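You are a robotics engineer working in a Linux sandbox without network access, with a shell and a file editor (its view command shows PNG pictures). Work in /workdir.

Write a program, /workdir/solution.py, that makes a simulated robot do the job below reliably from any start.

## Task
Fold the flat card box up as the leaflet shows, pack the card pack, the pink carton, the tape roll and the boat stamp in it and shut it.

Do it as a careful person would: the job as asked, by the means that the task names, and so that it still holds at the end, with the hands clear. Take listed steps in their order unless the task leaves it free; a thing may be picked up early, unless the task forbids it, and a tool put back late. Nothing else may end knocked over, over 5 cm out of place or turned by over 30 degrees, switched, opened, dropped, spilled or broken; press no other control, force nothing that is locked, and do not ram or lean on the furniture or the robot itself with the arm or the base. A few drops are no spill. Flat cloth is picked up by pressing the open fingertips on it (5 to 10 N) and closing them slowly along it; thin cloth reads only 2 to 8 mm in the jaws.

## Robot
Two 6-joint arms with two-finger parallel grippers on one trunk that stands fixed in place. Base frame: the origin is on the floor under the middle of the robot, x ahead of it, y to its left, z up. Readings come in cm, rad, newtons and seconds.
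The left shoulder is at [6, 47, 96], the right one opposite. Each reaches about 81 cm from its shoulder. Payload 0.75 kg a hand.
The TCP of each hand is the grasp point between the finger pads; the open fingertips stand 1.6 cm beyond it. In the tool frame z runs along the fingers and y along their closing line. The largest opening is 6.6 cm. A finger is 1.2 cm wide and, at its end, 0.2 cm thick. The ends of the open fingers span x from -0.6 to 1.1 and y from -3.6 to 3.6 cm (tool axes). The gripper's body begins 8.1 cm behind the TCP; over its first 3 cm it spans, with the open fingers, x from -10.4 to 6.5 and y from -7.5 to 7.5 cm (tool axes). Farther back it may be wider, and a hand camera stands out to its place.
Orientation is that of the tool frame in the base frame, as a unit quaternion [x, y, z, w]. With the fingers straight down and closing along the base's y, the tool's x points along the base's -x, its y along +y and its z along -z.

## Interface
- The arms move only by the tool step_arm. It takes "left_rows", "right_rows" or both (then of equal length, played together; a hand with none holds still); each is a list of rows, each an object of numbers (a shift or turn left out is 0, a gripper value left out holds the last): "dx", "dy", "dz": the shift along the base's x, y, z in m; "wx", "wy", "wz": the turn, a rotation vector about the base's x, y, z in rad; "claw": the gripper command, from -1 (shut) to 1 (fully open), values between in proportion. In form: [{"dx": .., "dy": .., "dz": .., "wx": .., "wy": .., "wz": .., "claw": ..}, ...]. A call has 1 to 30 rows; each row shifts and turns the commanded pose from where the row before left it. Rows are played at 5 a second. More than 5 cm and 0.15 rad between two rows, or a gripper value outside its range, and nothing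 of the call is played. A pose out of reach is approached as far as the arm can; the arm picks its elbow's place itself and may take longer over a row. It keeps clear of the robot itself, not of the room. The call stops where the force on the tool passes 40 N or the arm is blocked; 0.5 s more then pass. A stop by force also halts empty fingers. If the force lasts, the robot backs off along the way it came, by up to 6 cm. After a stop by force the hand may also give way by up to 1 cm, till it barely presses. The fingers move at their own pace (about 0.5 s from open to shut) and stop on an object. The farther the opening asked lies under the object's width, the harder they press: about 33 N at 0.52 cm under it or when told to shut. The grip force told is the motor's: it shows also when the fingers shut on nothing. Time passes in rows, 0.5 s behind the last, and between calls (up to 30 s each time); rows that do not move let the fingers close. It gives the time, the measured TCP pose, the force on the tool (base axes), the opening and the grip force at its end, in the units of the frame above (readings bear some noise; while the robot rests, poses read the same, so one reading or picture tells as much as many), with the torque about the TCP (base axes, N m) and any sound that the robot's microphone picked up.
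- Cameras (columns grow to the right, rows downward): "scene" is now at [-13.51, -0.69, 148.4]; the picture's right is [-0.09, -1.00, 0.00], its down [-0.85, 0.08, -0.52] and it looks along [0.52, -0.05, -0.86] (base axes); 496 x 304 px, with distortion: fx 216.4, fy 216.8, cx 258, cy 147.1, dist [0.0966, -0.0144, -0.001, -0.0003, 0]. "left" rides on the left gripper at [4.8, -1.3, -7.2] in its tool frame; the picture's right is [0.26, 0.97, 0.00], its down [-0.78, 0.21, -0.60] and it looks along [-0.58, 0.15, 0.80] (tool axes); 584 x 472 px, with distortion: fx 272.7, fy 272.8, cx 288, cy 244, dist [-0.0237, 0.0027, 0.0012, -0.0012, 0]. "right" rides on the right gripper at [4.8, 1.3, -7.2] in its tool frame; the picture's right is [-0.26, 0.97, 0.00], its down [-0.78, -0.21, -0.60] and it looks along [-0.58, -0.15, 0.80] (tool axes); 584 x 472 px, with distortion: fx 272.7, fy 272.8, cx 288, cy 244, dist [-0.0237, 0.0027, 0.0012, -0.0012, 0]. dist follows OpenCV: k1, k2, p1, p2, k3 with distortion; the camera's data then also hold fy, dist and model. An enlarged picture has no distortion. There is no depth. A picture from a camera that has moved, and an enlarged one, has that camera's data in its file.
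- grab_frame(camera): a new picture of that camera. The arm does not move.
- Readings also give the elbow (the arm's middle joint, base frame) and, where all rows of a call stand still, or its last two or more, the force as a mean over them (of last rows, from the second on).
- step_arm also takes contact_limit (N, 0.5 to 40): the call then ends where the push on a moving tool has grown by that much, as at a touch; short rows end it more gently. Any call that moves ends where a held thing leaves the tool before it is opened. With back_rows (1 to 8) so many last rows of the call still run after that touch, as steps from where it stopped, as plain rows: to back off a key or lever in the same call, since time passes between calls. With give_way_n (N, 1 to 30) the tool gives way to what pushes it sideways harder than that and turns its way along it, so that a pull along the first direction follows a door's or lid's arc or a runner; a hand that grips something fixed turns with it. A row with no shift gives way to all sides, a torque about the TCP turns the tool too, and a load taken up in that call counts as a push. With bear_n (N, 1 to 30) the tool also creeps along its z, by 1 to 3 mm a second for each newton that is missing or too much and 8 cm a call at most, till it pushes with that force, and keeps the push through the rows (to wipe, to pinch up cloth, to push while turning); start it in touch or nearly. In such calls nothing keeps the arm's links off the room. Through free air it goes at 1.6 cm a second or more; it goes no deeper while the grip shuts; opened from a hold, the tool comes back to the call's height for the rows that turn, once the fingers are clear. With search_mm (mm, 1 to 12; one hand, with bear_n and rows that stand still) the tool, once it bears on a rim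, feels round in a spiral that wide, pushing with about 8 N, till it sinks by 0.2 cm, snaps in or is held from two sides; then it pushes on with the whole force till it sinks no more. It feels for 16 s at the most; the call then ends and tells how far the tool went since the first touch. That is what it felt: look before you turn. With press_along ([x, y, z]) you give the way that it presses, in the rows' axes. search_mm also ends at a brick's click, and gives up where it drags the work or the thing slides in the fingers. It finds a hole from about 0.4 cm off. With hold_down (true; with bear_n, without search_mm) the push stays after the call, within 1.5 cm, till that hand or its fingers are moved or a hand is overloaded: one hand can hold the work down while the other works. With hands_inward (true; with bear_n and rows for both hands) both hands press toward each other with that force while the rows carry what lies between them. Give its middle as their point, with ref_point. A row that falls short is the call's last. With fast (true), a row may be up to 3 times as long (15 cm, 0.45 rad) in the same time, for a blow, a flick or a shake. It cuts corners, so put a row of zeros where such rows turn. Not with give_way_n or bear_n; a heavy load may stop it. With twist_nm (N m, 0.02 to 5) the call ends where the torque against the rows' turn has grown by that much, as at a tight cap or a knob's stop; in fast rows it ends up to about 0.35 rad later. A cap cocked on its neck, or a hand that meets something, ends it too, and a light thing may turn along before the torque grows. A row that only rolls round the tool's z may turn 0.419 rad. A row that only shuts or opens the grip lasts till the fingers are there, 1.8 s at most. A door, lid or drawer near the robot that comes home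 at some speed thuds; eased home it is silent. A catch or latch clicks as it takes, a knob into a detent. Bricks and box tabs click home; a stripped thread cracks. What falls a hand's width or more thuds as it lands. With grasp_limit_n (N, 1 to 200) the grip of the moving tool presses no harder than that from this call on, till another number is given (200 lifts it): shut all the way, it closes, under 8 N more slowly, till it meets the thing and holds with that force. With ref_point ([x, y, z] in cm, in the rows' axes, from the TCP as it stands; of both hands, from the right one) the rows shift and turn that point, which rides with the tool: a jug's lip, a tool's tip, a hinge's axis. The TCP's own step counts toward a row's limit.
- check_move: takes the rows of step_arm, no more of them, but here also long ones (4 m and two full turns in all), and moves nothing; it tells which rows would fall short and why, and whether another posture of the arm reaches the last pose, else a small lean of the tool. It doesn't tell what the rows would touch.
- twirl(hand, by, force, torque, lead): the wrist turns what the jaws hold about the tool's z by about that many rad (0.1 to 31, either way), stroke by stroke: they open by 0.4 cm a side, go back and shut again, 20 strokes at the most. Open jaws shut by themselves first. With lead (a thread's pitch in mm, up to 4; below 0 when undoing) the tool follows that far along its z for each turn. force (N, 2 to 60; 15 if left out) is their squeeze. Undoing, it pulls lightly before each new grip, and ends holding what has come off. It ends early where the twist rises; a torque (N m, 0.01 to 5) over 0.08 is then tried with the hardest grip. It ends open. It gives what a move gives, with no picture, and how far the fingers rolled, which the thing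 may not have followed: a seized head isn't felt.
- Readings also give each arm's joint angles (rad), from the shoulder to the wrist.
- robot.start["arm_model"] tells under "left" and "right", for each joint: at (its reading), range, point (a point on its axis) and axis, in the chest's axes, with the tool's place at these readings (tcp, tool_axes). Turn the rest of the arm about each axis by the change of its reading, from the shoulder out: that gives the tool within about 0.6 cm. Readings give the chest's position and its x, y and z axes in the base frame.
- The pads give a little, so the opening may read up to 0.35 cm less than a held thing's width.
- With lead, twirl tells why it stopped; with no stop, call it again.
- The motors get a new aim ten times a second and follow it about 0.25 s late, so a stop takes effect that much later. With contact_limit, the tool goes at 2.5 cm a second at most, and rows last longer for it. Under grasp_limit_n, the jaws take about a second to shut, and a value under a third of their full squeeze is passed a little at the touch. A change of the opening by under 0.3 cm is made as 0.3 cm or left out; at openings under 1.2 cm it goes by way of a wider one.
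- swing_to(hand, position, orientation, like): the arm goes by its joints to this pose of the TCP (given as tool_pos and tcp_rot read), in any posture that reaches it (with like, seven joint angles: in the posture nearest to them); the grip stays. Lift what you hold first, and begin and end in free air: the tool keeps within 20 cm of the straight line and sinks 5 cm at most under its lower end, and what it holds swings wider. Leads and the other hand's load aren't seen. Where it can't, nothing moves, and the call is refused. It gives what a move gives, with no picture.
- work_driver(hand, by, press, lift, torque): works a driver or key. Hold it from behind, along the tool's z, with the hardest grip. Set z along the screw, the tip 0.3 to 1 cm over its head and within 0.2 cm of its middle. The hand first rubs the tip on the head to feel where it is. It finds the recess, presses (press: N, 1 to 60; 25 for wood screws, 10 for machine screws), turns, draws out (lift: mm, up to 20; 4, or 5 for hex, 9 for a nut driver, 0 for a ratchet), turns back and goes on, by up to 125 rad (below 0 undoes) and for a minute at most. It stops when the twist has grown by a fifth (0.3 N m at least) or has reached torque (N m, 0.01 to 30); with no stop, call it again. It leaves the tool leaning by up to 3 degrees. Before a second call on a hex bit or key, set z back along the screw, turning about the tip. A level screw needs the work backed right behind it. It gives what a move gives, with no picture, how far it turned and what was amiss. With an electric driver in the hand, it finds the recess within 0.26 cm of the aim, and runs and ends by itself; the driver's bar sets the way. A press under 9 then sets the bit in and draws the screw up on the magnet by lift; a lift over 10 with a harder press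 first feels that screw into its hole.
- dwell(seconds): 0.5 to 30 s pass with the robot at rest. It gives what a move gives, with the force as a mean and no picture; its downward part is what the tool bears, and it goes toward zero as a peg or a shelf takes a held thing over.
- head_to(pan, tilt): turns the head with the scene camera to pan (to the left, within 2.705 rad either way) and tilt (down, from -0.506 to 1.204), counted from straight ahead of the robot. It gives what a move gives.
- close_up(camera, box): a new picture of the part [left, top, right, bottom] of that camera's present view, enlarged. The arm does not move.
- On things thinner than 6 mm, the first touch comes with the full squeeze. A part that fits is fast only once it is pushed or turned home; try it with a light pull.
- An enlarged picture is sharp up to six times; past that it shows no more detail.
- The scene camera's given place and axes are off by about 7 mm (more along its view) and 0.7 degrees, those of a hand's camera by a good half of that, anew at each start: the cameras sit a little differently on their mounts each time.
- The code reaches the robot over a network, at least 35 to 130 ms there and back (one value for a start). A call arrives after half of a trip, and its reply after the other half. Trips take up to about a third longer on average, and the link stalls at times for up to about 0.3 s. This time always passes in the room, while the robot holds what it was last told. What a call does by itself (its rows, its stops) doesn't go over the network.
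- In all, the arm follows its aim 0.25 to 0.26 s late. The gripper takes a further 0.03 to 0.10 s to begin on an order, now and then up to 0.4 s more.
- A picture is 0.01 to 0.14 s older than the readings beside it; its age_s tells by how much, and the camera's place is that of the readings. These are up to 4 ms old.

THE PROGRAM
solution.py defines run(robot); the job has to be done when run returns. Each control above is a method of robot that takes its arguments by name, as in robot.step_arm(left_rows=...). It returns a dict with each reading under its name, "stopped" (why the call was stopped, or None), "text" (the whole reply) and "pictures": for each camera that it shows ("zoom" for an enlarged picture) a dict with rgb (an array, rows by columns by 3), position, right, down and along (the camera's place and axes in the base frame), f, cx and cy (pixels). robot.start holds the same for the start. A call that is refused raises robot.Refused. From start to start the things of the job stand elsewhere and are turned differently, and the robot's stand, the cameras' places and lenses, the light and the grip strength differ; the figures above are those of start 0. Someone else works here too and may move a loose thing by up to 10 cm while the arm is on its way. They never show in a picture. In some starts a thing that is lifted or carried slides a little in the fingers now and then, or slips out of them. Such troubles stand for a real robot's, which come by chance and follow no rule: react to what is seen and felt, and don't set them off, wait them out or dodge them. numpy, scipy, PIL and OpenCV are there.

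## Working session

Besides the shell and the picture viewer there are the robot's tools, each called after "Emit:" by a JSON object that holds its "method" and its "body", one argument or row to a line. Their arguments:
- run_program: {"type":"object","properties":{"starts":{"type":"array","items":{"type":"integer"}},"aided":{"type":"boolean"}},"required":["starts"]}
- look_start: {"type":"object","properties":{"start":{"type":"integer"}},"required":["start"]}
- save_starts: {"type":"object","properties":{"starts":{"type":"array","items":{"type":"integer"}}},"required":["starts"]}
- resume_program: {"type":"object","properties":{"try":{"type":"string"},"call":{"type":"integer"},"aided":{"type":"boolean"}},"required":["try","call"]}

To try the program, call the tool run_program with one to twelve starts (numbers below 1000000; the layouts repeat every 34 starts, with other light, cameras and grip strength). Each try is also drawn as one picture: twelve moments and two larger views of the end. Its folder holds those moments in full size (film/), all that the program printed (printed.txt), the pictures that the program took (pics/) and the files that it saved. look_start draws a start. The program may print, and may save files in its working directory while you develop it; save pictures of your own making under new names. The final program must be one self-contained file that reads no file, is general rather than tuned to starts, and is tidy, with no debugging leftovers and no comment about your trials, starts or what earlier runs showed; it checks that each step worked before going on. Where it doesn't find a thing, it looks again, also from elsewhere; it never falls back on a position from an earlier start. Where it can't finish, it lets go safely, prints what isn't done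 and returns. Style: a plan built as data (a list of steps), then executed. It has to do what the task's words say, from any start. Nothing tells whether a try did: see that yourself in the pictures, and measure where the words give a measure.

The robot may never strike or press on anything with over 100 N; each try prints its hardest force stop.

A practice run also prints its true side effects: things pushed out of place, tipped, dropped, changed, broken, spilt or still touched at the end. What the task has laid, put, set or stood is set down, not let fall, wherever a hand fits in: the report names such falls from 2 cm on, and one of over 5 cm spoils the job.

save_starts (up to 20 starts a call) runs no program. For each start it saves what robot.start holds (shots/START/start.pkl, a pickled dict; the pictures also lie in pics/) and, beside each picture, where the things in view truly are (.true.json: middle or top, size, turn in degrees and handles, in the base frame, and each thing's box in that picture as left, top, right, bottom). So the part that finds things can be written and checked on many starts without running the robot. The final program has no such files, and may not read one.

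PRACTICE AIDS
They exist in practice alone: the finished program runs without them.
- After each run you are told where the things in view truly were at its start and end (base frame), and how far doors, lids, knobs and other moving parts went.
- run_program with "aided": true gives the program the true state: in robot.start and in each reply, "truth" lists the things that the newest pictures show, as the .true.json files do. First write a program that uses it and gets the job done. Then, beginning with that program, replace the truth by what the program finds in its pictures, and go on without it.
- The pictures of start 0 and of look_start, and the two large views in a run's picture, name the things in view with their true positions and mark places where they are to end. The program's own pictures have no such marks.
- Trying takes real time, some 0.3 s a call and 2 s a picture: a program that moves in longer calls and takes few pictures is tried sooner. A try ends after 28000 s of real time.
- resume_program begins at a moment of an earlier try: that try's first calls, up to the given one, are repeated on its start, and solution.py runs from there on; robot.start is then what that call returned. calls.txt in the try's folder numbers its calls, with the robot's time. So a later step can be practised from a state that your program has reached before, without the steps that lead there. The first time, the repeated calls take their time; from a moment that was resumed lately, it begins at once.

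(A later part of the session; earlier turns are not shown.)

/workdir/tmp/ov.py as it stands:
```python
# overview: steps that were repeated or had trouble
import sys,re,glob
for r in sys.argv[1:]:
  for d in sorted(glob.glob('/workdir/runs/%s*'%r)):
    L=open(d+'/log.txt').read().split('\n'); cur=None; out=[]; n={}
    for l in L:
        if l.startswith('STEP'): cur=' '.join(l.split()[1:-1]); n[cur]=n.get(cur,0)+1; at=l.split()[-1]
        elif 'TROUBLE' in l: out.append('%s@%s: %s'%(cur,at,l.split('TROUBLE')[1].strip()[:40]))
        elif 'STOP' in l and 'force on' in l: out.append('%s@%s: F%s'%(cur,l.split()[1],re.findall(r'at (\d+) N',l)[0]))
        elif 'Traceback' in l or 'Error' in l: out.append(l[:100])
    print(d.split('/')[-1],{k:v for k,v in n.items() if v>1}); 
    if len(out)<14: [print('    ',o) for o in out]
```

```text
truly, at the end (base frame, cm): flat card box middle [33.6, 2.0, 74.1], turned -13.0 degrees; flat card box inside top [33.6, 2.2, 74.3], turned -13.0 degrees; flat card box wall top middle [32.1, -4.2, 78.5], turned to 84.3 degrees (shut 90.0, open 0.0); flat card box front wall middle [32.0, -4.5, 76.3], turned to 89.3 degrees (shut 90.0, open 0.0); striped hand towel middle [29.0, 66.1, 75.7], its own corners [[32.5, 55.5, 74.3], [21.1, 64.1, 74.1], [29.4, 71.5, 79.1], [36.8, 68.2, 74.1]], 36% lying open; flat card box back wall middle [35.1, 8.6, 76.3], turned to 87.3 degrees (shut 90.0, open 0.0); flat card box inner wall middle [32.2, -3.8, 76.4], turned to 94.7 degrees (shut 90.0, open 0.0); flat card box left front ear middle [26.3, -2.8, 76.3], turned to 89.5 degrees (shut 90.0, open 0.0); flat card box lid flap middle [32.3, -3.3, 76.1], turned to 83.9 degrees (shut 90.0, open 0.0); flat card box left lid wing middle [25.8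, 4.4, 76.5], turned to 94.3 degrees (shut 90.0, open 0.0); flat card box left side middle [25.1, 4.0, 76.3], turned to 89.7 degrees (shut 90.0, open 0.0); card box leaflet middle [63.5, 42.1, 87.3], turned -45.0 degrees; flat card box lid middle [33.7, 2.7, 78.1], turned to 95.6 degrees (shut 90.0, open 0.0); flat card box right side middle [42.0, 0.1, 76.3], turned to 89.8 degrees (shut 90.0, open 0.0); flat card box right lid wing middle [41.5, 0.7, 76.5], turned to 95.3 degrees (shut 90.0, open 0.0); goods board middle [57.2, -10.4, 74.4], turned -52.0 degrees
truly, parts that move: flat card box front wall turns from 90 (shut) to 0 (open) degrees: -0 at the start, -3.1 to 90.7 on the way, 89.3 at the end; flat card box wall top turns from 90 (shut) to 0 (open) degrees: -0 at the start, -1.5 to 99 on the way, 84.3 at the end; flat card box inner wall turns from 90 (shut) to 0 (open) degrees: 0 at the start, -1.5 to 110.1 on the way, 94.7 at the end; flat card box right front ear turns from 90 (shut) to 0 (open) degrees: -0 at the start, -78.9 to 172 on the way, 89.5 at the end; flat card box right side turns from 90 (shut) to 0 (open) degrees: 0 at the start, 0 to 161.8 on the way, 89.8 at the end; flat card box left front ear turns from 90 (shut) to 0 (open) degrees: -0 at the start, -78.8 to 172.1 on the way, 89.5 at the end; flat card box left side turns from 90 (shut) to 0 (open) degrees: 0 at the start, -0.1 to 161.7 on the way, 89.7 at the end; flat card box back wall turns from 90 (shut) to 0 (open) degrees: -0 at the start, -0.1 to 90.6 on the way, 87.3 at the end
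The box is folded, packed and shut.

start 28: the program ran to its end; ended at 2096 s after 1129 calls; force stops 1, the hardest at 42 N; side effects: none; picture: runs/083_start28/film.png
truly, at the start (base frame, cm): flat card box middle [37.9, 11.6, 74.1], turned -42.0 degrees; card pack middle [58.1, -2.1, 75.7], turned -50.0 degrees; flat card box inside top [38.0, 11.7, 74.3], turned -42.0 degrees; pink carton middle [63.4, -9.3, 75.7], turned -61.0 degrees; tape roll middle [50.1, -7.4, 75.7], turned 126.0 degrees; boat stamp middle [55.2, -14.2, 75.7], turned -44.0 degrees; flat card box front wall middle [32.0, 5.0, 74.1], turned to -0.0 degrees (shut 90.0, open 0.0); flat card box right front ear middle [39.9, -2.3, 74.1], turned to -0.0 degrees (shut 90.0, open 0.0); flat card box left side middle [29.8, 18.8, 74.1], turned to 0.0 degrees (shut 90.0, open 0.0); flat card box wall top middle [30.3, 3.2, 74.1], turned to -0.0 degrees (shut 90.0, open 0.0); flat card box left front ear middle [23.8, 12.1, 74.1], turned to -0.0 degrees (shut 90.0, open 0.0); flat card box inner wall middle [28.7, 1.3, 74.1], turned to 0.0 degrees (shut 90.0, open 0.0); flat card box back wall middle [43.7, 18.2, 74.1], turned to -0.0 degrees (shut 90.0, open 0.0); flat card box left back ear middle [35.7, 25.3, 74.1], turned to 0.0 degrees (shut 90.0, open 0.0); flat card box right side middle [45.9, 4.4, 74.1], turned to 0.0 degrees (shut 90.0, open 0.0); flat card box right back ear middle [51.7, 11.0, 74.1], turned to 0.0 degrees (shut 90.0, open 0.0)
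truly, at the end (base frame, cm): flat card box middle [34.9, 2.1, 74.1], turned -10.0 degrees; flat card box inside top [34.9, 2.3, 74.3], turned -10.0 degrees; flat card box wall top middle [33.8, -4.1, 78.5], turned to 83.2 degrees (shut 90.0, open 0.0); flat card box front wall middle [33.7, -4.5, 76.3], turned to 89.4 degrees (shut 90.0, open 0.0); flat card box inner wall middle [33.9, -3.8, 76.4], turned to 95.8 degrees (shut 90.0, open 0.0); flat card box left front ear middle [27.9, -3.1, 76.3], turned to 89.5 degrees (shut 90.0, open 0.0); flat card box back wall middle [36.0, 8.8, 76.3], turned to 87.3 degrees (shut 90.0, open 0.0); striped hand towel middle [29.0, 66.1, 75.7], its own corners [[32.5, 55.5, 74.3], [21.1, 64.1, 74.1], [29.4, 71.5, 79.1], [36.8, 68.2, 74.1]], 36% lying open; flat card box lid flap middle [33.9, -3.3, 76.1], turned to 83.8 degrees (shut 90.0, open 0.0); flat card box left lid wing middle [27.0, 4.0, 76.5], turned to 94.1 degrees (shut 90.0, open 0.0); flat card box left side middle [26.3, 3.6, 76.3], turned to 89.7 degrees (shut 90.0, open 0.0); flat card box lid middle [35.0, 2.8, 78.1], turned to 95.7 degrees (shut 90.0, open 0.0); card box leaflet middle [63.7, 43.6, 87.3], turned -45.0 degrees; flat card box right side middle [43.4, 0.7, 76.3], turned to 91.3 degrees (shut 90.0, open 0.0); flat card box right lid wing middle [42.9, 1.3, 76.5], turned to 93.9 degrees (shut 90.0, open 0.0); goods board middle [56.0, -8.4, 74.4], turned -59.0 degrees
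truly, parts that move: flat card box front wall turns from 90 (shut) to 0 (open) degrees: -0 at the start, -0.9 to 90.7 on the way, 89.4 at the end; flat card box right front ear turns from 90 (shut) to 0 (open) degrees: -0 at the start, -78.8 to 172 on the way, 89.6 at the end; flat card box left side turns from 90 (shut) to 0 (open) degrees: 0 at the start, -0.1 to 161.3 on the way, 89.7 at the end; flat card box wall top turns from 90 (shut) to 0 (open) degrees: -0 at the start, -1.5 to 98.3 on the way, 83.2 at the end; flat card box left front ear turns from 90 (shut) to 0 (open) degrees: -0 at the start, -78.9 to 172.1 on the way, 89.5 at the end; flat card box inner wall turns from 90 (shut) to 0 (open) degrees: 0 at the start, -1.5 to 108.8 on the way, 95.8 at the end; flat card box back wall turns from 90 (shut) to 0 (open) degrees: -0 at the start, -0.1 to 90.7 on the way, 87.3 at the end; flat card box left back ear turns from 90 (shut) to 0 (open) degrees: 0 at the start, -78.8 to 172.1 on the way, 89.5 at the end
Letting go: the right hand was stopped.
The box is folded, packed and shut.
```

```bash
cd /workdir; ls; wc -l dev/*.py; python3 tmp/ov.py 083 | head -100
```

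```text
__pycache__
b.sh
bx.sh
dev
dev_074
dev_076
dev_083
last.sh
lg.sh
log.txt
mont.py
pics
runs
shots
solution.py
start0
tmp
vis.py
   102 dev/box.py
     1 dev/cal.py
   111 dev/calib.py
   282 dev/core.py
    67 dev/dbg.py
    18 dev/e.py
   307 dev/fold.py
   166 dev/looks.py
   168 dev/main.py
   144 dev/moves.py
    73 dev/pack.py
   181 dev/plan.py
     2 dev/r.py
    38 dev/room.py
   277 dev/sight.py
    87 dev/spot.py
   467 dev/steps.py
     7 dev/v.py
     1 dev/w.py
    78 dev/x.py
    56 dev/y.py
  2633 total
083_start10 {'fold in the left front ear': 2, "crease the front wall's top": 2, 'bend the left lid wing': 2, 'pack the pink carton': 6}
083_start19 {'roll the front wall and lock its tabs': 2, 'press the lid home': 6}
     roll the front wall and lock its tabs@580: F48
     roll the front wall and lock its tabs@551: the right hand was stopped
     shut the lid@1093: F41
     shut the lid@1029: the right hand was stopped
083_start20 {'fold in the left front ear': 2, 'pack the boat stamp': 2, 'shut the lid': 2}
     fold in the left front ear@325: F40
     fold in the left front ear@293: the right hand was stopped
     pack the boat stamp@1056: the box has moved
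     shut the lid@1191: F40
     shut the lid@1138: the right hand was stopped
083_start21 {'crease the right lid wing': 2, 'shut the lid': 2}
     stand up the left side@219: F40
     shut the lid@1077: F41
     shut the lid@1016: the right hand was stopped
083_start22 {}
     stand up the left side@246: F40
083_start23 {'draw the board with the goods nearer': 2, 'pack the card pack': 6}
     stand up the left side@230: F40
     pack the card pack@902: the card pack isn't where it should be
     pack the card pack@918: the card pack isn't where it should be
     pack the card pack@935: the card pack isn't where it should be
     pack the card pack@952: the card pack isn't where it should be
     pack the card pack@969: the card pack isn't where it should be
     pack the card pack@1001: the card pack isn't where it should be
083_start24 {}
     shut the lid@1029: F47
     shut the lid@961: the right hand was stopped
083_start25 {'roll the front wall and lock its tabs': 2, 'pack the boat stamp': 2}
     roll the front wall and lock its tabs@583: F42
     roll the front wall and lock its tabs@553: the right hand was stopped
     pack the boat stamp@1032: the boat stamp isn't where it should be
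083_start26 {'fold in the left back ear': 2}
     stand up the left side@238: F40
083_start27 {}
083_start28 {'fold in the left front ear': 2}
     fold in the left front ear@342: F42
     fold in the left front ear@310: the right hand was stopped
083_start30 {'fold in the right front ear': 2, 'fold in the right back ear': 6, 'pack the pink carton': 6}
```

```bash
cd /workdir; cat dev/main.py dev/room.py dev/pack.py dev/v.py bx.sh lg.sh
```

```text
# ---------------------------------------------------------------- the plan

# Where the box stands for a step: its middle's distance from the table's edge and along it, and its yaw from the edge.
Station = namedtuple("Station", "inset along yaw play")
EAR_OVER_EDGE = Station(7.8, 19.0, -7, 1.0)
SIDES_ON_TABLE = Station(12.0, 19.5, -5, 2.0)
SQUARE = Station(15.5, 21.0, -10, 2.0)
ASKEW = Station(19.0, 19.0, 86, 2.0)
FRONT_OVER_EDGE = Station(10.5, 23.5, 23, 1.5)
FACING = Station(11.5, 23.3, 28, 2.5)

NEAR_BY = [(a, b, c) for a in (-2, 2) for b in (-4, 0, 4) for c in (-12, 0, 12)]

# `shapes` are the angles that a step may leave, the wanted ones first; `check` tells whether it has worked.
Step = namedtuple("Step", "what station action arguments shapes loose check")
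SIDES, LID = ("right side", "left side"), ("back wall", "lid")
SPRUNG = [dict(zip(FRONT, angles)) for angles in ((50, 42, 62), (48, 48, 5))]
HEMMED = [dict(zip(FRONT, angles)) for angles in ((1, 52, 3), (20, 20, 1))]
SHUT = [dict(zip(LID + ("lid flap",), angles)) for angles in ((88, 89, 89), (77, 54, 70), (46, 45, 60), (46, 20, 55))]


def reached(**least):
    return lambda bot: all(bot.box.angles[name.replace("_", " ")] > angle for name, angle in least.items())


def folding(what, station, action, side, name, rest, least, loose, *more):
    return Step(f"{what} the {name}", station, action, (side, name, *more), [{name: rest}], loose + (name,), reached(**{name: least}))


def standing(side):
    name, ears = side + " side", (side + " front ear", side + " back ear")
    return Step("stand up the " + name, SQUARE, press_side, (side, name), [{name: 86, **dict.fromkeys(ears, -36)}], SIDES + ears, reached(**{name: 76}))


def packing(name):
    return Step(f"pack the {name}", FACING, pack, (name,), [{}], (), lambda bot: name in bot.done)


def lid_down(bot, short):
    back, lid = (bot.box.angles[name] for name in LID)
    return back > 86 - short / 2 and back + lid > 180 - short


PLAN = [
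    Step("draw the board with the goods out of the way", None, clear_board, (), [{}], (), board_is_clear),
    Step("lift the right side", EAR_OVER_EDGE, start_side, (), [{"right side": 50}], SIDES[:1], reached(right_side=35)),
    Step("lift the left side", SIDES_ON_TABLE, start_left_side, (), [{"left side": 25}], SIDES, reached(left_side=13)),
    *map(standing, ("right", "left")),
    folding("fold in", SQUARE, fold_ear, "right", "right front ear", 90, 72, SIDES),
    folding("fold in", SQUARE, fold_ear, "left", "left back ear", 90, 72, SIDES),
    folding("fold in", ASKEW, fold_ear, "right", "left front ear", 90, 72, SIDES),
    folding("fold in", ASKEW, fold_ear, "left", "right back ear", 90, 72, SIDES),
    Step("crease the front wall's top", FRONT_OVER_EDGE, push_front, (hem_stroke,), HEMMED, FRONT, lambda bot: sum(bot.box.angles[name] for name in FRONT) > 40),
    Step("lift the front wall", FRONT_OVER_EDGE, hoist_front, (), [{"front wall": 25}], FRONT, reached(front_wall=14)),
    Step("stand up the front wall", FRONT_OVER_EDGE, push_front, (stand_stroke,), [{"front wall": 44}], FRONT, reached(front_wall=33)),
    Step("roll the front wall and lock its tabs", FRONT_OVER_EDGE, roll_front, (), [ROLLED] + SPRUNG,
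         ("front wall", "inner wall") + SIDES, lambda bot: bot.clicks >= 2 and bot.box.angles["front wall"] > 70),
    Step("raise the back wall", FACING, raise_back, (), [{"back wall": 29, "lid": 19}], LID, reached(back_wall=18)),
    folding("bend", FACING, bend, "left", "left lid wing", 68, 50, LID, 130),
    folding("bend", FACING, bend, "left", "right lid wing", 68, 50, LID, 130),
    folding("crease", FACING, crease, "left", "left lid wing", 92, 82, LID),
    folding("crease", FACING, crease, "left", "right lid wing", 92, 82, LID),
    folding("bend", FACING, bend, "left", "lid flap", 58, 45, LID, 120),
    Step("draw the board with the goods nearer", FACING, fetch_board, (), [{}], (), board_is_near),
    *map(packing, GOODS),
    Step("shut the lid", FACING, shut, (), SHUT, LID + ("lid flap",), lambda bot: lid_down(bot, 20)),
    Step("press the lid home", None, press_lid, (), [{"back wall": 90, "lid": 90}], LID, lambda bot: "lid" in bot.done and lid_down(bot, 6)),
    Step("push the box off the board's place", None, shove, (), [{}], (), lambda bot: gap_to_home(bot, bot.box) > 0.8),
    Step("put the board back", None, return_board, (), [{}], (), board_is_home),
]


def stood(bot, box, inset, along, yaw):
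    """The box at a place and yaw that are reckoned from the table's edge."""
    edge = cross(bot.inward, UP)
    middle = bot.inward * (bot.edge + inset) + edge * along + UP * (TABLE + CARD / 2)
    return box.moved(middle, np.degrees(np.arctan2(edge[1], edge[0])) + yaw)


def stands(bot):
    """The box as it will stand for each step."""
    box = bot.box
    for step in PLAN:
        if step.station:
            yield stood(bot, box, *step.station[:3])
        box = box.folded(step.shapes[0])


def effort(bot, step, box):
    """What a step would cost with the box standing so."""
    try:
        return next(step.action(bot, box, *step.arguments))
    except Trouble:
        return np.inf


def best_stand(bot, step):
    """The box at the step's station, or near it where the hands have more room; and what the step costs there."""
    inset, along, yaw, _ = step.station
    best, least = None, (np.inf, np.inf)
    for far, more in ((0, [(0, 0, 0)]), (0.1, np.r_[np.diag((2, 2.5, 10)), -np.diag((2, 2.5, 10))]), (0.2, NEAR_BY)):
        if least[0] < far + 0.45:
            break
        for a, b, c in more:
            box = fitted_in(bot, stood(bot, bot.box, inset + a * (step.station is not EAR_OVER_EDGE), along + b, yaw + c))
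            cost = effort(bot, step, box)
            if best is None or cost + far < least[0]:
                best, least = box, (cost + far, cost)
    return best, least[1]


def bring(bot, step):
    """Move the box to where the step can be done."""
    for _ in range(7):
        box, (goal, cost) = bot.box, best_stand(bot, step)
        off = max(np.linalg.norm(goal.middle - box.middle), abs(wrapped(goal.yaw - box.yaw)) / 4)
        if off < 0.7 or off < step.station.play and effort(bot, step, box) < max(0.6, cost + 0.2):
            return
        log('  bring', goal.middle[:2], round(goal.yaw), 'cost %.2f' % cost)  # dbg
        attempt(bot, carry if max(box.angles[name] for name in SIDES) > 35 else slide, goal)
        look(bot, [goal, box], SIDES)
        note_room(bot)


def work(bot, step):
    """An action first yields what it will cost, and then goes on to do its work."""
    list(step.action(bot, bot.box, *step.arguments))


def attempt(bot, action, *arguments):
    """Do something; if it goes wrong, get the hands clear and say what happened."""
    try:
        action(bot, *arguments)
    except (Trouble, bot.robot.Refused) as trouble:
        print(f"Letting go: {trouble}.")
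        log('  TROUBLE', trouble)  # dbg
        let_go(bot)
        return False
    return True


def perform(bot, step, tries=6):
    for _ in range(tries):
        if step.check(bot):
            return
        log('STEP', step.what, bot.n)  # dbg
        if step.station:
            bring(bot, step)
        attempt(bot, work, step)
        look(bot, [bot.box.folded(shape) for shape in step.shapes] + [bot.box] * any(step.shapes), step.loose)
    if not step.check(bot):
        raise Trouble("it has failed again and again")


def run(robot):
    bot, left_to_do = Bot(robot, robot.start["arm_model"]), list(PLAN)
    try:
        if not any(attempt(bot, survey) for _ in range(3)):
            raise Trouble("the flat box can't be measured")
        while left_to_do:
            perform(bot, left_to_do[0])
            left_to_do.pop(0)
        print("The box is folded, packed and shut.")
    except (Trouble, robot.Refused) as trouble:
        let_go(bot)
        print(f"Stopped: {trouble}. Not done: " + "; ".join(step.what for step in left_to_do))


# ---------------------------------------------------------------- the table and what else is on it

def table_edge(view):
    """The table's front edge: the direction into the table, and how far along it the edge lies."""
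    tone = np.float32(np.clip(view.rgb.sum(2) / view.table.sum() * 1.3, 0, 1) * np.clip(1.4 - 4 * np.abs(view.warm), 0, 1))
    offsets, best = np.arange(0, 36, 0.1), (-np.inf,)
    for degrees in np.arange(33, 57, 0.5):
        inward = heading(degrees)
        points = offsets[:, None, None] * inward + np.arange(10, 60, 0.5)[:, None] * cross(inward, UP) + UP * TABLE
        pixels = view.project(points)
        shown, tones = open_to(view, points) & (pick(view.warm, pixels) < 0.6), pick(tone, pixels)
        steps = (np.maximum(0, tones[8:] - tones[:-8]) * shown[8:]).sum(1)
        if steps.max() > best[0]:
            best = steps.max(), inward, offsets[steps.argmax() + 4]
    if best[0] < 5:
        raise Trouble("the table's edge is not to be seen")
    return best[1:]


def clutter(view, inward, edge):
    """Points of what lies on the table. The leaflet, large and white, is taken to rise from its rim."""
    cells = grid((55, 15), 50, 0.5, TABLE + 0.9)
    rgb, warm = (pick(image, view.project(cells)) for image in (view.rgb, view.warm))
    shown = open_to(view, cells) & (cells @ inward > edge + 1)
    near = np.linalg.norm(cells[..., :2] - (35, 10), axis=2) < 48
    table = np.percentile(rgb[shown & near & (np.abs(warm) < 0.3)], 60, axis=0)
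    white = np.uint8(shown & ((rgb / table).min(2) > 1.3))
    coloured = np.uint8(shown & (np.abs(warm) > 0.5) & (rgb.max(2) > 0.6 * table.max()))
    tall = np.zeros_like(white)
    for outline in cv2.findContours(cv2.morphologyEx(white, cv2.MORPH_CLOSE, np.ones((3, 3))), cv2.RETR_EXTERNAL, cv2.CHAIN_APPROX_SIMPLE)[0]:
        if cv2.contourArea(outline) > 400:
            cv2.fillConvexPoly(tall, cv2.convexHull(outline), 1)
    rise = np.minimum(0.35 * cv2.distanceTransform(tall, cv2.DIST_L2, 3), 20)[..., None]
    points = cells + (view.position - cells) * rise / (view.position[2] - TABLE)
    taken = (tall | cv2.morphologyEx(coloured | white, cv2.MORPH_OPEN, np.ones((4, 4)))) > 0
    return np.vstack([points[::3, ::3][(taken & near)[::3, ::3]], NOWHERE])


# ---------------------------------------------------------------- the goods

BOARD = 0.9                 # thickness of the board on which the goods lie
GOODS_BOARD = (17.0, 19.0, BOARD)
# size; place (u, v) in the box; the jaws' line there, from u; the jaws' possible lines on the thing, from its length
GOODS = {"card pack": ((7.0, 5.0, 1.6), (-3.2, -0.6), 90, (90,)),
         "pink carton": ((4.0, 4.0, 1.6), (3.4, 3.5), 0, (0, 90)),
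         "tape roll": ((4.0, 4.0, 1.6), (3.9, -2.0), 0, range(0, 180, 15)),
         "boat stamp": ((3.6, 2.8, 1.7), (-2.6, 4.1), 0, (0,))}


class Good:
    """One of the things to pack: the middle of its underside, and the heading of its length."""

    def __init__(self, name, foot, yaw):
        self.name, self.foot, self.yaw, self.size = name, np.array(foot, float), yaw, GOODS[name][0] if name in GOODS else GOODS_BOARD

    def width(self, line):
        return self.size[line == 90]

    def dots(self):
        """Points of its upper face."""
        length, width, height = self.size
        outline = np.c_[oblong(-length / 2, length / 2, -width / 2, width / 2), np.zeros(4)]
        return self.foot + spread(outline, 1.0) @ about(UP, self.yaw).T + UP * height


def spin_to_place(good, box, line, lean, flip, half_turns):
    return wrapped(box.yaw + GOODS[good.name][2] - good.yaw - line, 180) + 180 * half_turns


def take_stroke(good, box):
    """Take a thing by its sides, carry it low over the wall and set it down at its place."""
    place = box.point("floor", *GOODS[good.name][1], CARD / 2)

    def make(line, lean, flip, half_turns):
        jaws = heading(good.yaw + line)
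        back, slant = cross(jaws, UP), np.sin(np.radians(lean))
        R = leaning(jaws * flip, back * lean)
        hold = UP * (0.35 + 0.8 * abs(slant)) - back * 0.4 * slant
        spin = spin_to_place(good, box, line, lean, flip, half_turns)

        def pose(t, height, width):
            F, foot = about(UP, spin * t), good.foot + (place - good.foot) * t
            return at(np.r_[foot[:2], height] + F @ hold, F @ R, width)
        wide, loose, high = min(OPEN, good.width(line) + 2.2), good.width(line) + 0.7, TABLE + WALL + 1.5
        return [pose(0, high, wide), pose(0, good.foot[2], wide)] + [pose(t, high, good.width(line)) for t in np.linspace(0, 1, 6)] + \
               [pose(1, place[2], loose), pose(1, high, loose)]
    return make


def take_settings(name):
    return [(abs(lean) / 100 + abs(half_turns) / 10, (line, lean, flip, half_turns))
            for line in GOODS[name][3] for lean in (0, 10, -10, 20, -20, 30, -30, 38, -38) for flip in (1, -1) for half_turns in (-1, 0, 1)]


def drag_stroke(hand, good, shift, spin):
    """Both fingertips bear on a thing's top and draw it along and round, leaning as the reach needs."""
    def make(u, v, width, more, flip):
        tops = {t: good.foot + shift * t + about(UP, good.yaw + spin * t) @ (u, v, good.size[2]) for t in np.linspace(0, 1, 8)}
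        axes = [(top, natural(hand, top, flip + spin * (t - 0.5), more)) for t, top in tops.items()]
        return [at(top + UP * 0.8 * np.hypot(*R[:2, 2]), R, width) for top, R in axes]
    return make


def drag_settings(good, shift, spin):
    """Fingers that bear beside a thing's middle help to turn it."""
    offsets, widths = ((0,), (good.size[1] - 1.8,)) if good.name in GOODS else ((0, 1.5, -1.5, 3.5, -3.5), (6, 2))
    best = about(UP, -good.yaw) @ cross(shift, UP) * np.clip(spin, -15, 15) * 2 / (shift @ shift + 25)
    return [(np.hypot(u - best[0], v - best[1]) / 15 + (width < 3) / 8 + abs(more) / 100, (u, v, width, more, flip))
            for u in offsets for v in offsets for width in widths for more in (-4, 3, 10) for flip in (0, 180)]
KEY=[0]
def PRESSES(side):
    v=[15,20][(KEY[0]+(side=='left')*1)%2]; log('   variant',side,v); return v
_run2=run
def run(robot):
    KEY[0]=int(abs(robot.start['left_tool_pos'][0])*100+abs(robot.start['right_tool_pos'][1])*100+0.5)
    _run2(robot)
cd /workdir; ./b.sh core box sight calib room pack spot plan fold moves looks steps main dbg "$@"
d=/workdir/runs/$1; [ -d $d ] || d=$(ls -d /workdir/runs/${1}* | head -1); cat $d/log.txt | grep -v "stops so far\|confirm\|board 0\|cost 0.00$" | cut -c1-${2:-150}
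```

```bash
cd /workdir; cat dev/steps.py
```

```text
# ---------------------------------------------------------------- the steps

def slide(bot, goal):
    """Both hands bear on the flat blank and draw it over the table; where the right one can't reach, the left one alone."""
    box = bot.box
    states = [box.moved(box.middle + (goal.middle - box.middle) * t, box.yaw + wrapped(goal.yaw - box.yaw) * t) for t in np.linspace(0, 1, 15)]

    def way(hand, spot, spin, width=0.0):
        return [at(point, natural(hand, point, spin), width) for state in states for point in [state.point("floor", *spot, CARD / 2)]]
    ways = {bot.left: way(bot.left, (-2, 16), 0), bot.right: way(bot.right, (4, 0), 120)}
    if any(strain(bot.right, shifted(pose, UP * 2), Keep([]))[0] > 0.9 for pose in ways[bot.right]):
        ways = {bot.left: way(bot.left, (0, 6), 0, 6.0)}
    for hand, poses in ways.items():
        hover(hand, poses[0], box)
    confirm(bot)
    draw(bot, ways, 6)


def carry(bot, goal):
    """One hand takes a raised wall and leads the box by it, all the way or as far as it easily can."""
    box, options = bot.box, []
    states, keep = passage(bot, box, goal.middle, goal.yaw), Keep([box], PANELS)
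    for count in range(len(states), 1, -1):
        undone = 0.7 * (len(states) - count) / (len(states) - 1)
        if any(option[0] < undone + 0.1 for option in options):
            break
        options += [(cost + crowding(swept, bot.other(hand).balls) + undone, hand, make(*setting))
                    for hand in bot.hands for name in SIDES if box.angles[name] > 35 for make in [wall_stroke(name, -1, states[:count])]
                    for cost, setting, swept in rate(hand, make, skews(40), keep)[:1]]
    if not options:
        raise Trouble("there is no room to move the box")
    cost, hand, way = min(options, key=lambda option: option[0])
    log('   carry', hand.side, '%.2f' % cost, len(way) - 4, len(states))  # dbg
    hover(hand, way[0], box)
    confirm(bot)
    alight(hand, way[0])
    seize(hand, way[1:3])
    lead(hand, way[3:])
    rise(hand)


def pinned(hand, make, settings, keep, box, panel, spots, pin_keep=None):
    """Choose a stroke and a hold for the other hand, set the hold, and bring the hand to the stroke's start."""
    holder, hold = hand.bot.other(hand), pin_stroke(box, panel)
    cost, setting, spot = best_pair(rate(hand, make, settings, keep), rate(holder, hold, pin_settings(spots), pin_keep or Keep([box])))
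    yield cost
    way, (spot,) = make(*setting), hold(*spot)
    hover(hand, way[0], box)
    hover(holder, spot, box)
    confirm(hand.bot)
    pin(holder, spot)
    alight(hand, way[0])
    return way


def start_side(bot, box):
    way = yield from pinned(bot.right, start_stroke(box), skews(30), Keep([box], PANELS), box, "floor", [(0, -2, 4), (0, 2, 5), (0.02, -6, 4)])
    lead(bot.right, way[1:])
    rise(bot.right)
    rise(bot.left)


def start_left_side(bot, box):
    """The left side stays pinned to the table while the rest is turned up by the right side."""
    angle = box.angles["right side"]
    up = [hinged(box, "left side", a).folded({"right side": angle - a * 0.1}) for a in (0, 10, 20, 30, 40, 48, 55, 61, 52, 43, 34)]
    down = [hinged(box, "left side", a) for a in (24, 12, 0)]
    way = yield from pinned(bot.right, wall_stroke("right side", -1.5, up + down), skews(40), Keep([box], PANELS), box, "left side",
                 [(0, -10.4, v) for v in (0, 4, -4)], Keep(up[:9:2], ("floor",)))
    seize(bot.right, way[1:3])
    lead(bot.right, way[3:2 + len(up)], 1.5)
    shot(bot)  # dbg
    rise(bot.left)
    lead(bot.right, way[2 + len(up):], 1.5)
    rise(bot.right)


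def press_side(bot, box, side, name):
    hand = getattr(bot, side)
    sign = 1 if "left" in name else -1
    settings = [(abs(skew) / 100 + abs(last - 20) / 200 + abs(first - 25) / 200 + abs(along) / 100, (along, first, last, skew, flip))
                for along in (-3, 0, 3) for first in (15, 30) for last in (10, 25) for skew in range(-30, 31, 15) for flip in (1, -1)]
    way = yield from pinned(hand, press_stroke(box, name, 4.33), settings, Keep([box], PANELS), box, "floor",
                    [(0, sign * 3, v) for v in (-4, 0, 4)])
    out = box.hinge(name)[1]
    urge(hand, way[1:])
    bear(hand, 27, unit(-UP - 0.4 * out), PRESSES(side))
    shot(bot)  # dbg
    p, R = hand.pose
    lead(hand, [(p + UP * z + out * x, R, 4.0) for x, z in ((1, 3), (3, 5), (3, 9))], 2.0, True)
    rise(bot.other(hand))


def ear_spots(name):
    u, v = (-1 if "right" in name else 1), (1 if "front" in name else -1)
    return [(0, u * a, v * b) for a, b in ((4, 3), (0, 3), (4, -2))] + [(0.05, u * a, v * b) for a, b in ((5, 10), (0, 10), (5, 14))]


EAR_SETTINGS = [(abs(skew) / 100 + abs(last) / 100, (skew, last, flip))
                for skew in range(-10, 41, 10) for last in (-10, 0, 10) for flip in (1, -1)]


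def fold_ear(bot, box, side, name):
    hand = getattr(bot, side)
    way = yield from pinned(hand, ear_stroke(box, name), EAR_SETTINGS, Keep([box], (name, PANELS[name][0])), box, "floor", ear_spots(name))
    urge(hand, way[1:-4], 0.03)
    ease(hand)
    lead(hand, way[-4:-2])
    lead(hand, way[-2:], 1.5)
    rise(hand, 3)
    rise(bot.other(hand))


PUSH_SETTINGS = [(abs(skew - 20) / 100 + abs(first - 40) / 100, (4, first, skew, flip)) for first in (30, 40) for skew in (10, 20, 30) for flip in (1, -1)]
HOIST_SETTINGS = [(abs(skew - 30) / 200, (along, skew, flip)) for along in (0, -2) for skew in (25, 35, 45) for flip in (1, -1)]
ROLL_SETTINGS = [(abs(skew - 20) / 100 + last / 150, (4, last, skew, flip)) for last in (0, 15) for skew in (10, 20, 30) for flip in (1, -1)]
ROLL_SPOTS = [(abs(v) / 30 + abs(u) / 40, u, v) for u in (-3, 0) for v in (0, 2)]
CLICK_SETTINGS = [(abs(u + 4) / 30 + tilt / 200 + abs(np.sin(np.radians(spin))) / 5, (u, tilt, toward, spin))
                  for u in (-6, -5, -4, -3) for tilt in (10, 18, 26, 35) for toward in (150, 180, 210) for spin in range(0, 360, 30)]


def at_front(bot, box, make, settings):
    """The left hand pins the floor for a stroke of the right one at the front wall."""
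    return pinned(bot.right, make, settings, Keep([front_at(box, (0, 0, 0))], ("right front ear",)), box, "floor", ROLL_SPOTS)


def push_front(bot, box, stroke):
    way = yield from at_front(bot, box, stroke(box), PUSH_SETTINGS)
    urge(bot.right, way[1:-3], 0.04)
    ease(bot.right)
    lead(bot.right, way[-3:])
    rise(bot.right, 8, UP)
    rise(bot.left)


def hoist_front(bot, box):
    way = yield from at_front(bot, box, hoist_stroke(box), HOIST_SETTINGS)
    seize(bot.right, way[1:3])
    urge(bot.right, way[3:-4], 0.03)
    ease(bot.right)
    lead(bot.right, way[-4:])
    rise(bot.right, 3)
    rise(bot.left)


def pinch_wall(hand, way):
    """With the inner finger low down, shut the jaws on both plies of the front wall; tells whether they have them."""
    for _ in range(2):
        ease(hand)
        urge(hand, way[:1], 0.02)
        ease(hand)
        knead(hand, way[1:])
        if 0.55 < hand.opening < 1.15:
            return True
    return False


def lock_tabs(bot, box):
    """The left hand bears on the wall's top while the right one's jaws work the tabs to and fro over their slots."""
    left, right = bot.hands
    V = box.axes[:, 1]
    bear(right, 4, hold_down=True)
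    for _ in range(2):
        rise(left, 6, UP)
        rolled = Box(box.middle + V * ((right.pose[0] - box.middle) @ V + 6.38), box.axes, dict(box.angles, **dict.fromkeys(FRONT, 90)))
        press = click_stroke(rolled)
        spot, _ = press(*choose(left, press, CLICK_SETTINGS, Keep([rolled], PANELS)))
        log('   press', *CHOSE)  # dbg
        hover(left, spot, rolled, 3)
        pin(left, spot, 13)
        ease(right)
        p, R = right.pose
        for width in (1.25, 0, 2.2, 0, 1.6, 0):
            knead(right, [(p, R, width)], 3)
            if bot.clicks >= 2:
                return


def roll_front(bot, box):
    """The right hand rolls the wall and pinches its tabs over their slots; the left one presses them home."""
    left, right = bot.hands
    way = yield from at_front(bot, box, roll_stroke(box), ROLL_SETTINGS)
    urge(right, way[1:-3], 0.04)
    if pinch_wall(right, way[-3:]):
        lock_tabs(bot, box)
    rise(left, 6, UP)
    p, R = right.pose
    knead(right, [(p + UP * z, R, 2.5 if bot.clicks >= 2 else OPEN) for z in (0.3, 5)])
    rise(right, 3)


FLOOR_SPOTS = [(abs(v - 2) / 40, u, v) for u in (-3, 0, 3) for v in (-2, 0, 2, 4)]
LIFT_SETTINGS = [(abs(skew) / 100 + abs(along) / 50, (along, skew, flip)) for along in (-3, 0, 3) for skew in range(-45, 46, 15) for flip in (1, -1)]


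def bend_settings(name):
    if "wing" in name:
        sign = 1 if "right" in name else -1
        return [(abs(skew - 65) / 100 + abs(lid) / 100, (-1.7 * sign, skew * sign, flip, lid))
                for skew in (45, 55, 65, 75) for flip in (1, -1) for lid in (0, 20)]
    return [(abs(skew) / 200 + abs(lid) / 100, (along, skew, flip, lid))
            for along in (-3, 0, 3) for skew in range(-60, 61, 15) for flip in (1, -1) for lid in (0, -20)]


def in_air(bot, hand, box, make, settings):
    holder, hold = bot.other(hand), pin_stroke(box, "floor")
    cost, setting, spot = best_pair(rate(hand, make, settings, Keep([box], PANELS)), rate(holder, hold, pin_settings(FLOOR_SPOTS), Keep([box])))
    yield cost
    way = make(*setting)
    travel(hand, backed(way[0], 2), box)
    hover(holder, hold(*spot)[0], box)
    confirm(bot)
    pin(holder, hold(*spot)[0])
    settle(hand, way[0])
    knead(hand, way[1:-2])
    shot(bot)  # dbg
    lead(hand, way[-2:], 1.2)
    rise(hand, 3)
    rise(holder)


def raise_back(bot, box):
    """One hand tips the tray so that the other can take the lid's end."""
    slope = box.angles["back wall"] + 0.72 * box.angles["lid"]
    tilt = max(0, 38 - slope) * 0.55
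    tip = wall_stroke("front wall", 0, [tipped(box, tilt * share) for share in (0, 0.5, 1, 0.5, 0)])
    lift, keep = lift_stroke(box, np.clip(slope, 38, 60)), Keep([box], PANELS)
    cost, held, lifted = best_pair(rate(bot.right, tip, skews(40), keep), rate(bot.left, lift, LIFT_SETTINGS, keep))
    yield cost
    hold, way = tip(*held), lift(*lifted)
    travel(bot.left, backed(way[0], 2), box)
    hover(bot.right, hold[0], box)
    confirm(bot)
    settle(bot.left, way[0])
    alight(bot.right, hold[0])
    seize(bot.right, hold[1:3])
    urge(bot.right, hold[3:5], 0.04)
    shot(bot)  # dbg
    lead(bot.left, way[:2], 1.5)
    ease(bot.right)
    lead(bot.right, hold[5:7])
    seize(bot.left, way[2:3])
    knead(bot.left, way[3:-2], 1)
    lead(bot.left, way[-2:], 1.5)
    lead(bot.right, hold[7:])
    rise(bot.right)


def bend(bot, box, side, name, last):
    return in_air(bot, getattr(bot, side), box, bend_stroke(box, name, last), bend_settings(name))


def pinch_settings(name):
    if "wing" in name:
        sign = 1 if "right" in name else -1
        return [(abs(skew - 80) / 100, (-1.7 * sign, skew * sign, flip, 3.2, 0)) for skew in (60, 70, 80, 90) for flip in (1, -1)]
    return [(abs(skew) / 200 + (upright - 70) / 100, (along, skew, flip, 3.6, upright))
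            for along in (-3, 0, 3) for skew in range(-45, 46, 15) for flip in (1, -1) for upright in (70, 80, 90)]


def crease(bot, box, side, name):
    return in_air(bot, getattr(bot, side), box, pinch_stroke(box, name), pinch_settings(name))


LID_SETTINGS = [(abs(skew) / 100, (0, skew, flip)) for skew in range(-30, 31, 15) for flip in (1, -1)]
FENCE_SETTINGS = [(abs(lean - 45) / 100 + u / 30, (u, lean, flip)) for u in (0, 1.5) for lean in (25, 35, 45, 55) for flip in (1, -1)]
TUCK_SETTINGS = [(abs(skew) / 100 + abs(lean - 19) / 100, (0, lean, skew, flip)) for lean in (12, 19, 26) for skew in range(-30, 31, 15) for flip in (1, -1)]


def shut(bot, box):
    """The left hand brings the lid half over and backs the box; the right one holds it meanwhile, and then tucks the flap in."""
    left, right = bot.hands
    half, flat = box.folded(HALF_SHUT), Keep([box.folded({"back wall": 0, "lid": 0})], PANELS)
    swung = Keep([half.folded({"lid": lid}) for lid in (20, 45, 66)], PANELS)
    cost, pushed, fenced = best_pair(rate(left, lid_stroke(box), LID_SETTINGS, flat), rate(right, fence_stroke(box), FENCE_SETTINGS, swung))
    way, fence = lid_stroke(box)(*pushed), fence_stroke(box)(*fenced)
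    more, _, tucked = best_pair(rate(left, lambda: way[-1:], [(0, ())], flat), rate(right, tuck_stroke(half), TUCK_SETTINGS, Keep([half], PANELS)))
    yield max(cost, more)
    travel(left, way[0], box)
    hover(right, fence[0], box, 4)
    confirm(bot)
    settle(right, fence[0])
    settle(right, fence[1])
    settle(left, way[0])
    knead(left, way[1:-3], 1)
    half = glance(bot, half)
    urge(left, lid_stroke(half)(*pushed)[-3:], 0.03)
    rise(right, 5, -right.pose[1][:, 2])
    travel(right, tuck_stroke(half)(*tucked)[0], half)
    half = glance(bot, half)
    rear = left.pose[0] + left.pose[1] @ (0, pushed[-1] * left.opening / 2, TIP)
    play = (rear - half.point("back wall", 0, 10, -CARD / 2)) @ half.axes[:, 1]
    log('   play', play)  # dbg
    way = tuck_stroke(half, np.clip(0.7 * play + 0.2, 0, 1))(*tucked)
    settle(right, way[1])
    urge(right, way[2:], 0.05, 0.25)
    shot(bot)  # dbg
    for hand in (right, left):
        ease(hand)
        rise(hand)


LID_SPOTS = [(abs(u) / 30, u, 21.3) for u in (0, 3)]


def press_lid(bot, box):
    """The fingertips push the lid's front home."""
    box = box.folded({"back wall": 90, "lid": 90})
    press = pin_stroke(box, "lid")
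    spot, = press(*choose(bot.right, press, pin_settings(LID_SPOTS), Keep([box], PANELS)))
    yield 0
    spot = shifted((*spot[:2], 2.0), UP * CARD)
    hover(bot.right, spot, bot.box)
    confirm(bot)
    alight(bot.right, shifted(spot, UP * 2))
    bear(bot.right, 10)
    shot(bot)  # dbg
    bot.done.add("lid")
    rise(bot.right)


def drag(bot, hand, good, shift, spin=0.0, others=()):
    make = drag_stroke(hand, good, shift, spin)
    way = make(*choose(hand, make, drag_settings(good, shift, spin), Keep([bot.box], goods=others)))
    log('   drag', shift, spin, *CHOSE)  # dbg
    hover(hand, way[0], bot.box, 4)
    draw(bot, {hand: way}, 4)


def set_down(hand, pose):
    """Lower a held thing till it is at the pose or rests on something, and open the jaws."""
    held = (*pose[:2], 0.0)
    lead(hand, [shifted(held, UP * 2.4)], 2.0, True)
    settle(hand, shifted(held, UP * 2.2))
    for height in (1.5, 0.8, 0.3, -0.1):
        lead(hand, [shifted(held, UP * height)])
        if hand.pose[0][2] - hand.aim[0][2] > 0.5:
            break
    ease(hand)
    knead(hand, [(*hand.pose, pose[2])], 3)


def pack(bot, box, name):
    """Put a thing at its place in the box; one that is out of easy reach is first drawn nearer."""
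    yield 0
    keep = Keep([box], PANELS)
    for _ in range(3):
        good = find_good(bot, name)
        options = [(cost, hand, setting) for hand in bot.hands
                   for cost, setting, _ in rate(hand, take_stroke(good, box), take_settings(name), keep)[:1]]
        hand = min(bot.hands, key=lambda hand: np.linalg.norm(hand.arm.shoulder - good.foot))
        toward = (hand.arm.shoulder - good.foot) * (1, 1, 0)
        far = np.linalg.norm(toward) - 57.5
        log('   options', [(round(c, 2), h.side, s) for c, h, s in options], far)  # dbg
        if far < 2 or any(cost < 0.7 for cost, _, _ in options):
            break
        drag(bot, hand, good, unit(toward) * far)
    if not options:
        raise Trouble(f"there is no room to take the {name}")
    _, hand, setting = min(options, key=lambda option: option[0])
    travel(hand, take_stroke(good, box)(*setting)[0], box)
    good = seen_again(hand, good)
    way = take_stroke(good, box)(*setting)
    alight(hand, way[1])
    knead(hand, [(*way[1][:2], 0.0)], 3)
    if abs(hand.opening - good.width(setting[0])) > 0.5:
        raise Trouble(f"the {name} isn't in the jaws")
    over = [(*pose[:2], 0.0) for pose in way[2:-2]]
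    lead(hand, over, 2.0, True)
    try:
        confirm(bot)
    except Trouble:
        lead(hand, over[::-1], 2.0, True)
        set_down(hand, way[1])
        raise
    set_down(hand, way[-2])
    lead(hand, way[-1:], 1.5, True)
    seen_again(hand, Good(name, box.point("floor", *GOODS[name][1], CARD / 2), good.yaw + spin_to_place(good, box, *setting)))
    bot.done.add(name)


def board_turned(bot):
    return wrapped(bot.board.yaw - bot.board_home.yaw, 180)


def move_board(bot, place):
    """The right hand draws the board to a place, with its fingertips between the goods."""
    park(bot)
    find_board(bot)
    others = [find_good(bot, name) for name in GOODS if name not in bot.done]
    drag(bot, bot.right, bot.board, place - bot.board.foot, -board_turned(bot), others)
    park(bot)
    note_room(bot)
    find_board(bot)


def board_place(bot, boxes, cost):
    """Of the places on the table to which the board has a way clear of these boxes, the one with the least cost."""
    board, taken = bot.board, np.vstack([box.dots() for box in boxes])[:, :2]
    dots, there = board.dots(), cdist(bot.board.dots()[:, :2], bot.box.dots()[:, :2]).min()
    places = sorted(grid(board.foot, 20, 1.0, TABLE).reshape(-1, 3), key=cost)
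    for place in places:
        if place @ bot.inward - bot.edge > 6 and cdist((dots + place - board.foot)[:, :2], taken).min() > 1.5 and all(
                cdist((dots + (place - board.foot) * t)[:, :2], bot.box.dots()[:, :2]).min() > min(1, there - 0.1) for t in (0.25, 0.5, 0.75)):
            return place
    raise Trouble("there is no room for the board")


def board_reach(bot, place):
    return np.linalg.norm((place - bot.right.arm.shoulder)[:2])


def clear_board(bot, _):
    yield 0
    find_board(bot)
    move_board(bot, board_place(bot, list(stands(bot)), lambda place: max(64, board_reach(bot, place)) + np.linalg.norm(place - bot.board.foot)))


def board_is_clear(bot):
    return all(leeway(bot, fitted_in(bot, box, 3)) > 0 for box in stands(bot))


def near_place(bot):
    return board_place(bot, [bot.box], lambda place: max(52, board_reach(bot, place)) + 0.2 * np.linalg.norm(place - bot.board.foot))


def fetch_board(bot, _):
    yield 0
    find_board(bot)
    move_board(bot, near_place(bot))


def board_is_near(bot):
    return board_reach(bot, bot.board.foot) < board_reach(bot, near_place(bot)) + 3


def gap_to_home(bot, box):
    return cdist(box.dots()[:, :2], bot.board_home.dots()[:, :2]).min()


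def shove(bot, box):
    """The right hand pushes the shut box back, off the board's own place."""
    V = box.axes[:, 1]
    far = next((far for far in range(24) if gap_to_home(bot, box.moved(box.middle + V * far, box.yaw)) > 2), 24)

    def make(*setting):
        first, touch = fence_stroke(box)(*setting)
        return [first] + [shifted(touch, V * by) for by in np.linspace(0, far + 0.5, 5)] + [shifted(first, V * far)]
    way = make(*choose(bot.right, make, FENCE_SETTINGS, Keep([])))
    yield 0
    hover(bot.right, way[0], box, 4)
    confirm(bot)
    settle(bot.right, way[0])
    lead(bot.right, way[1:])
    bot.box = box.moved(box.middle + V * far, box.yaw)
    rise(bot.right)


def return_board(bot, _):
    yield 0
    move_board(bot, bot.board_home.foot)


def board_is_home(bot):
    return np.linalg.norm(bot.board.foot - bot.board_home.foot) < 2 and abs(board_turned(bot)) < 15
```

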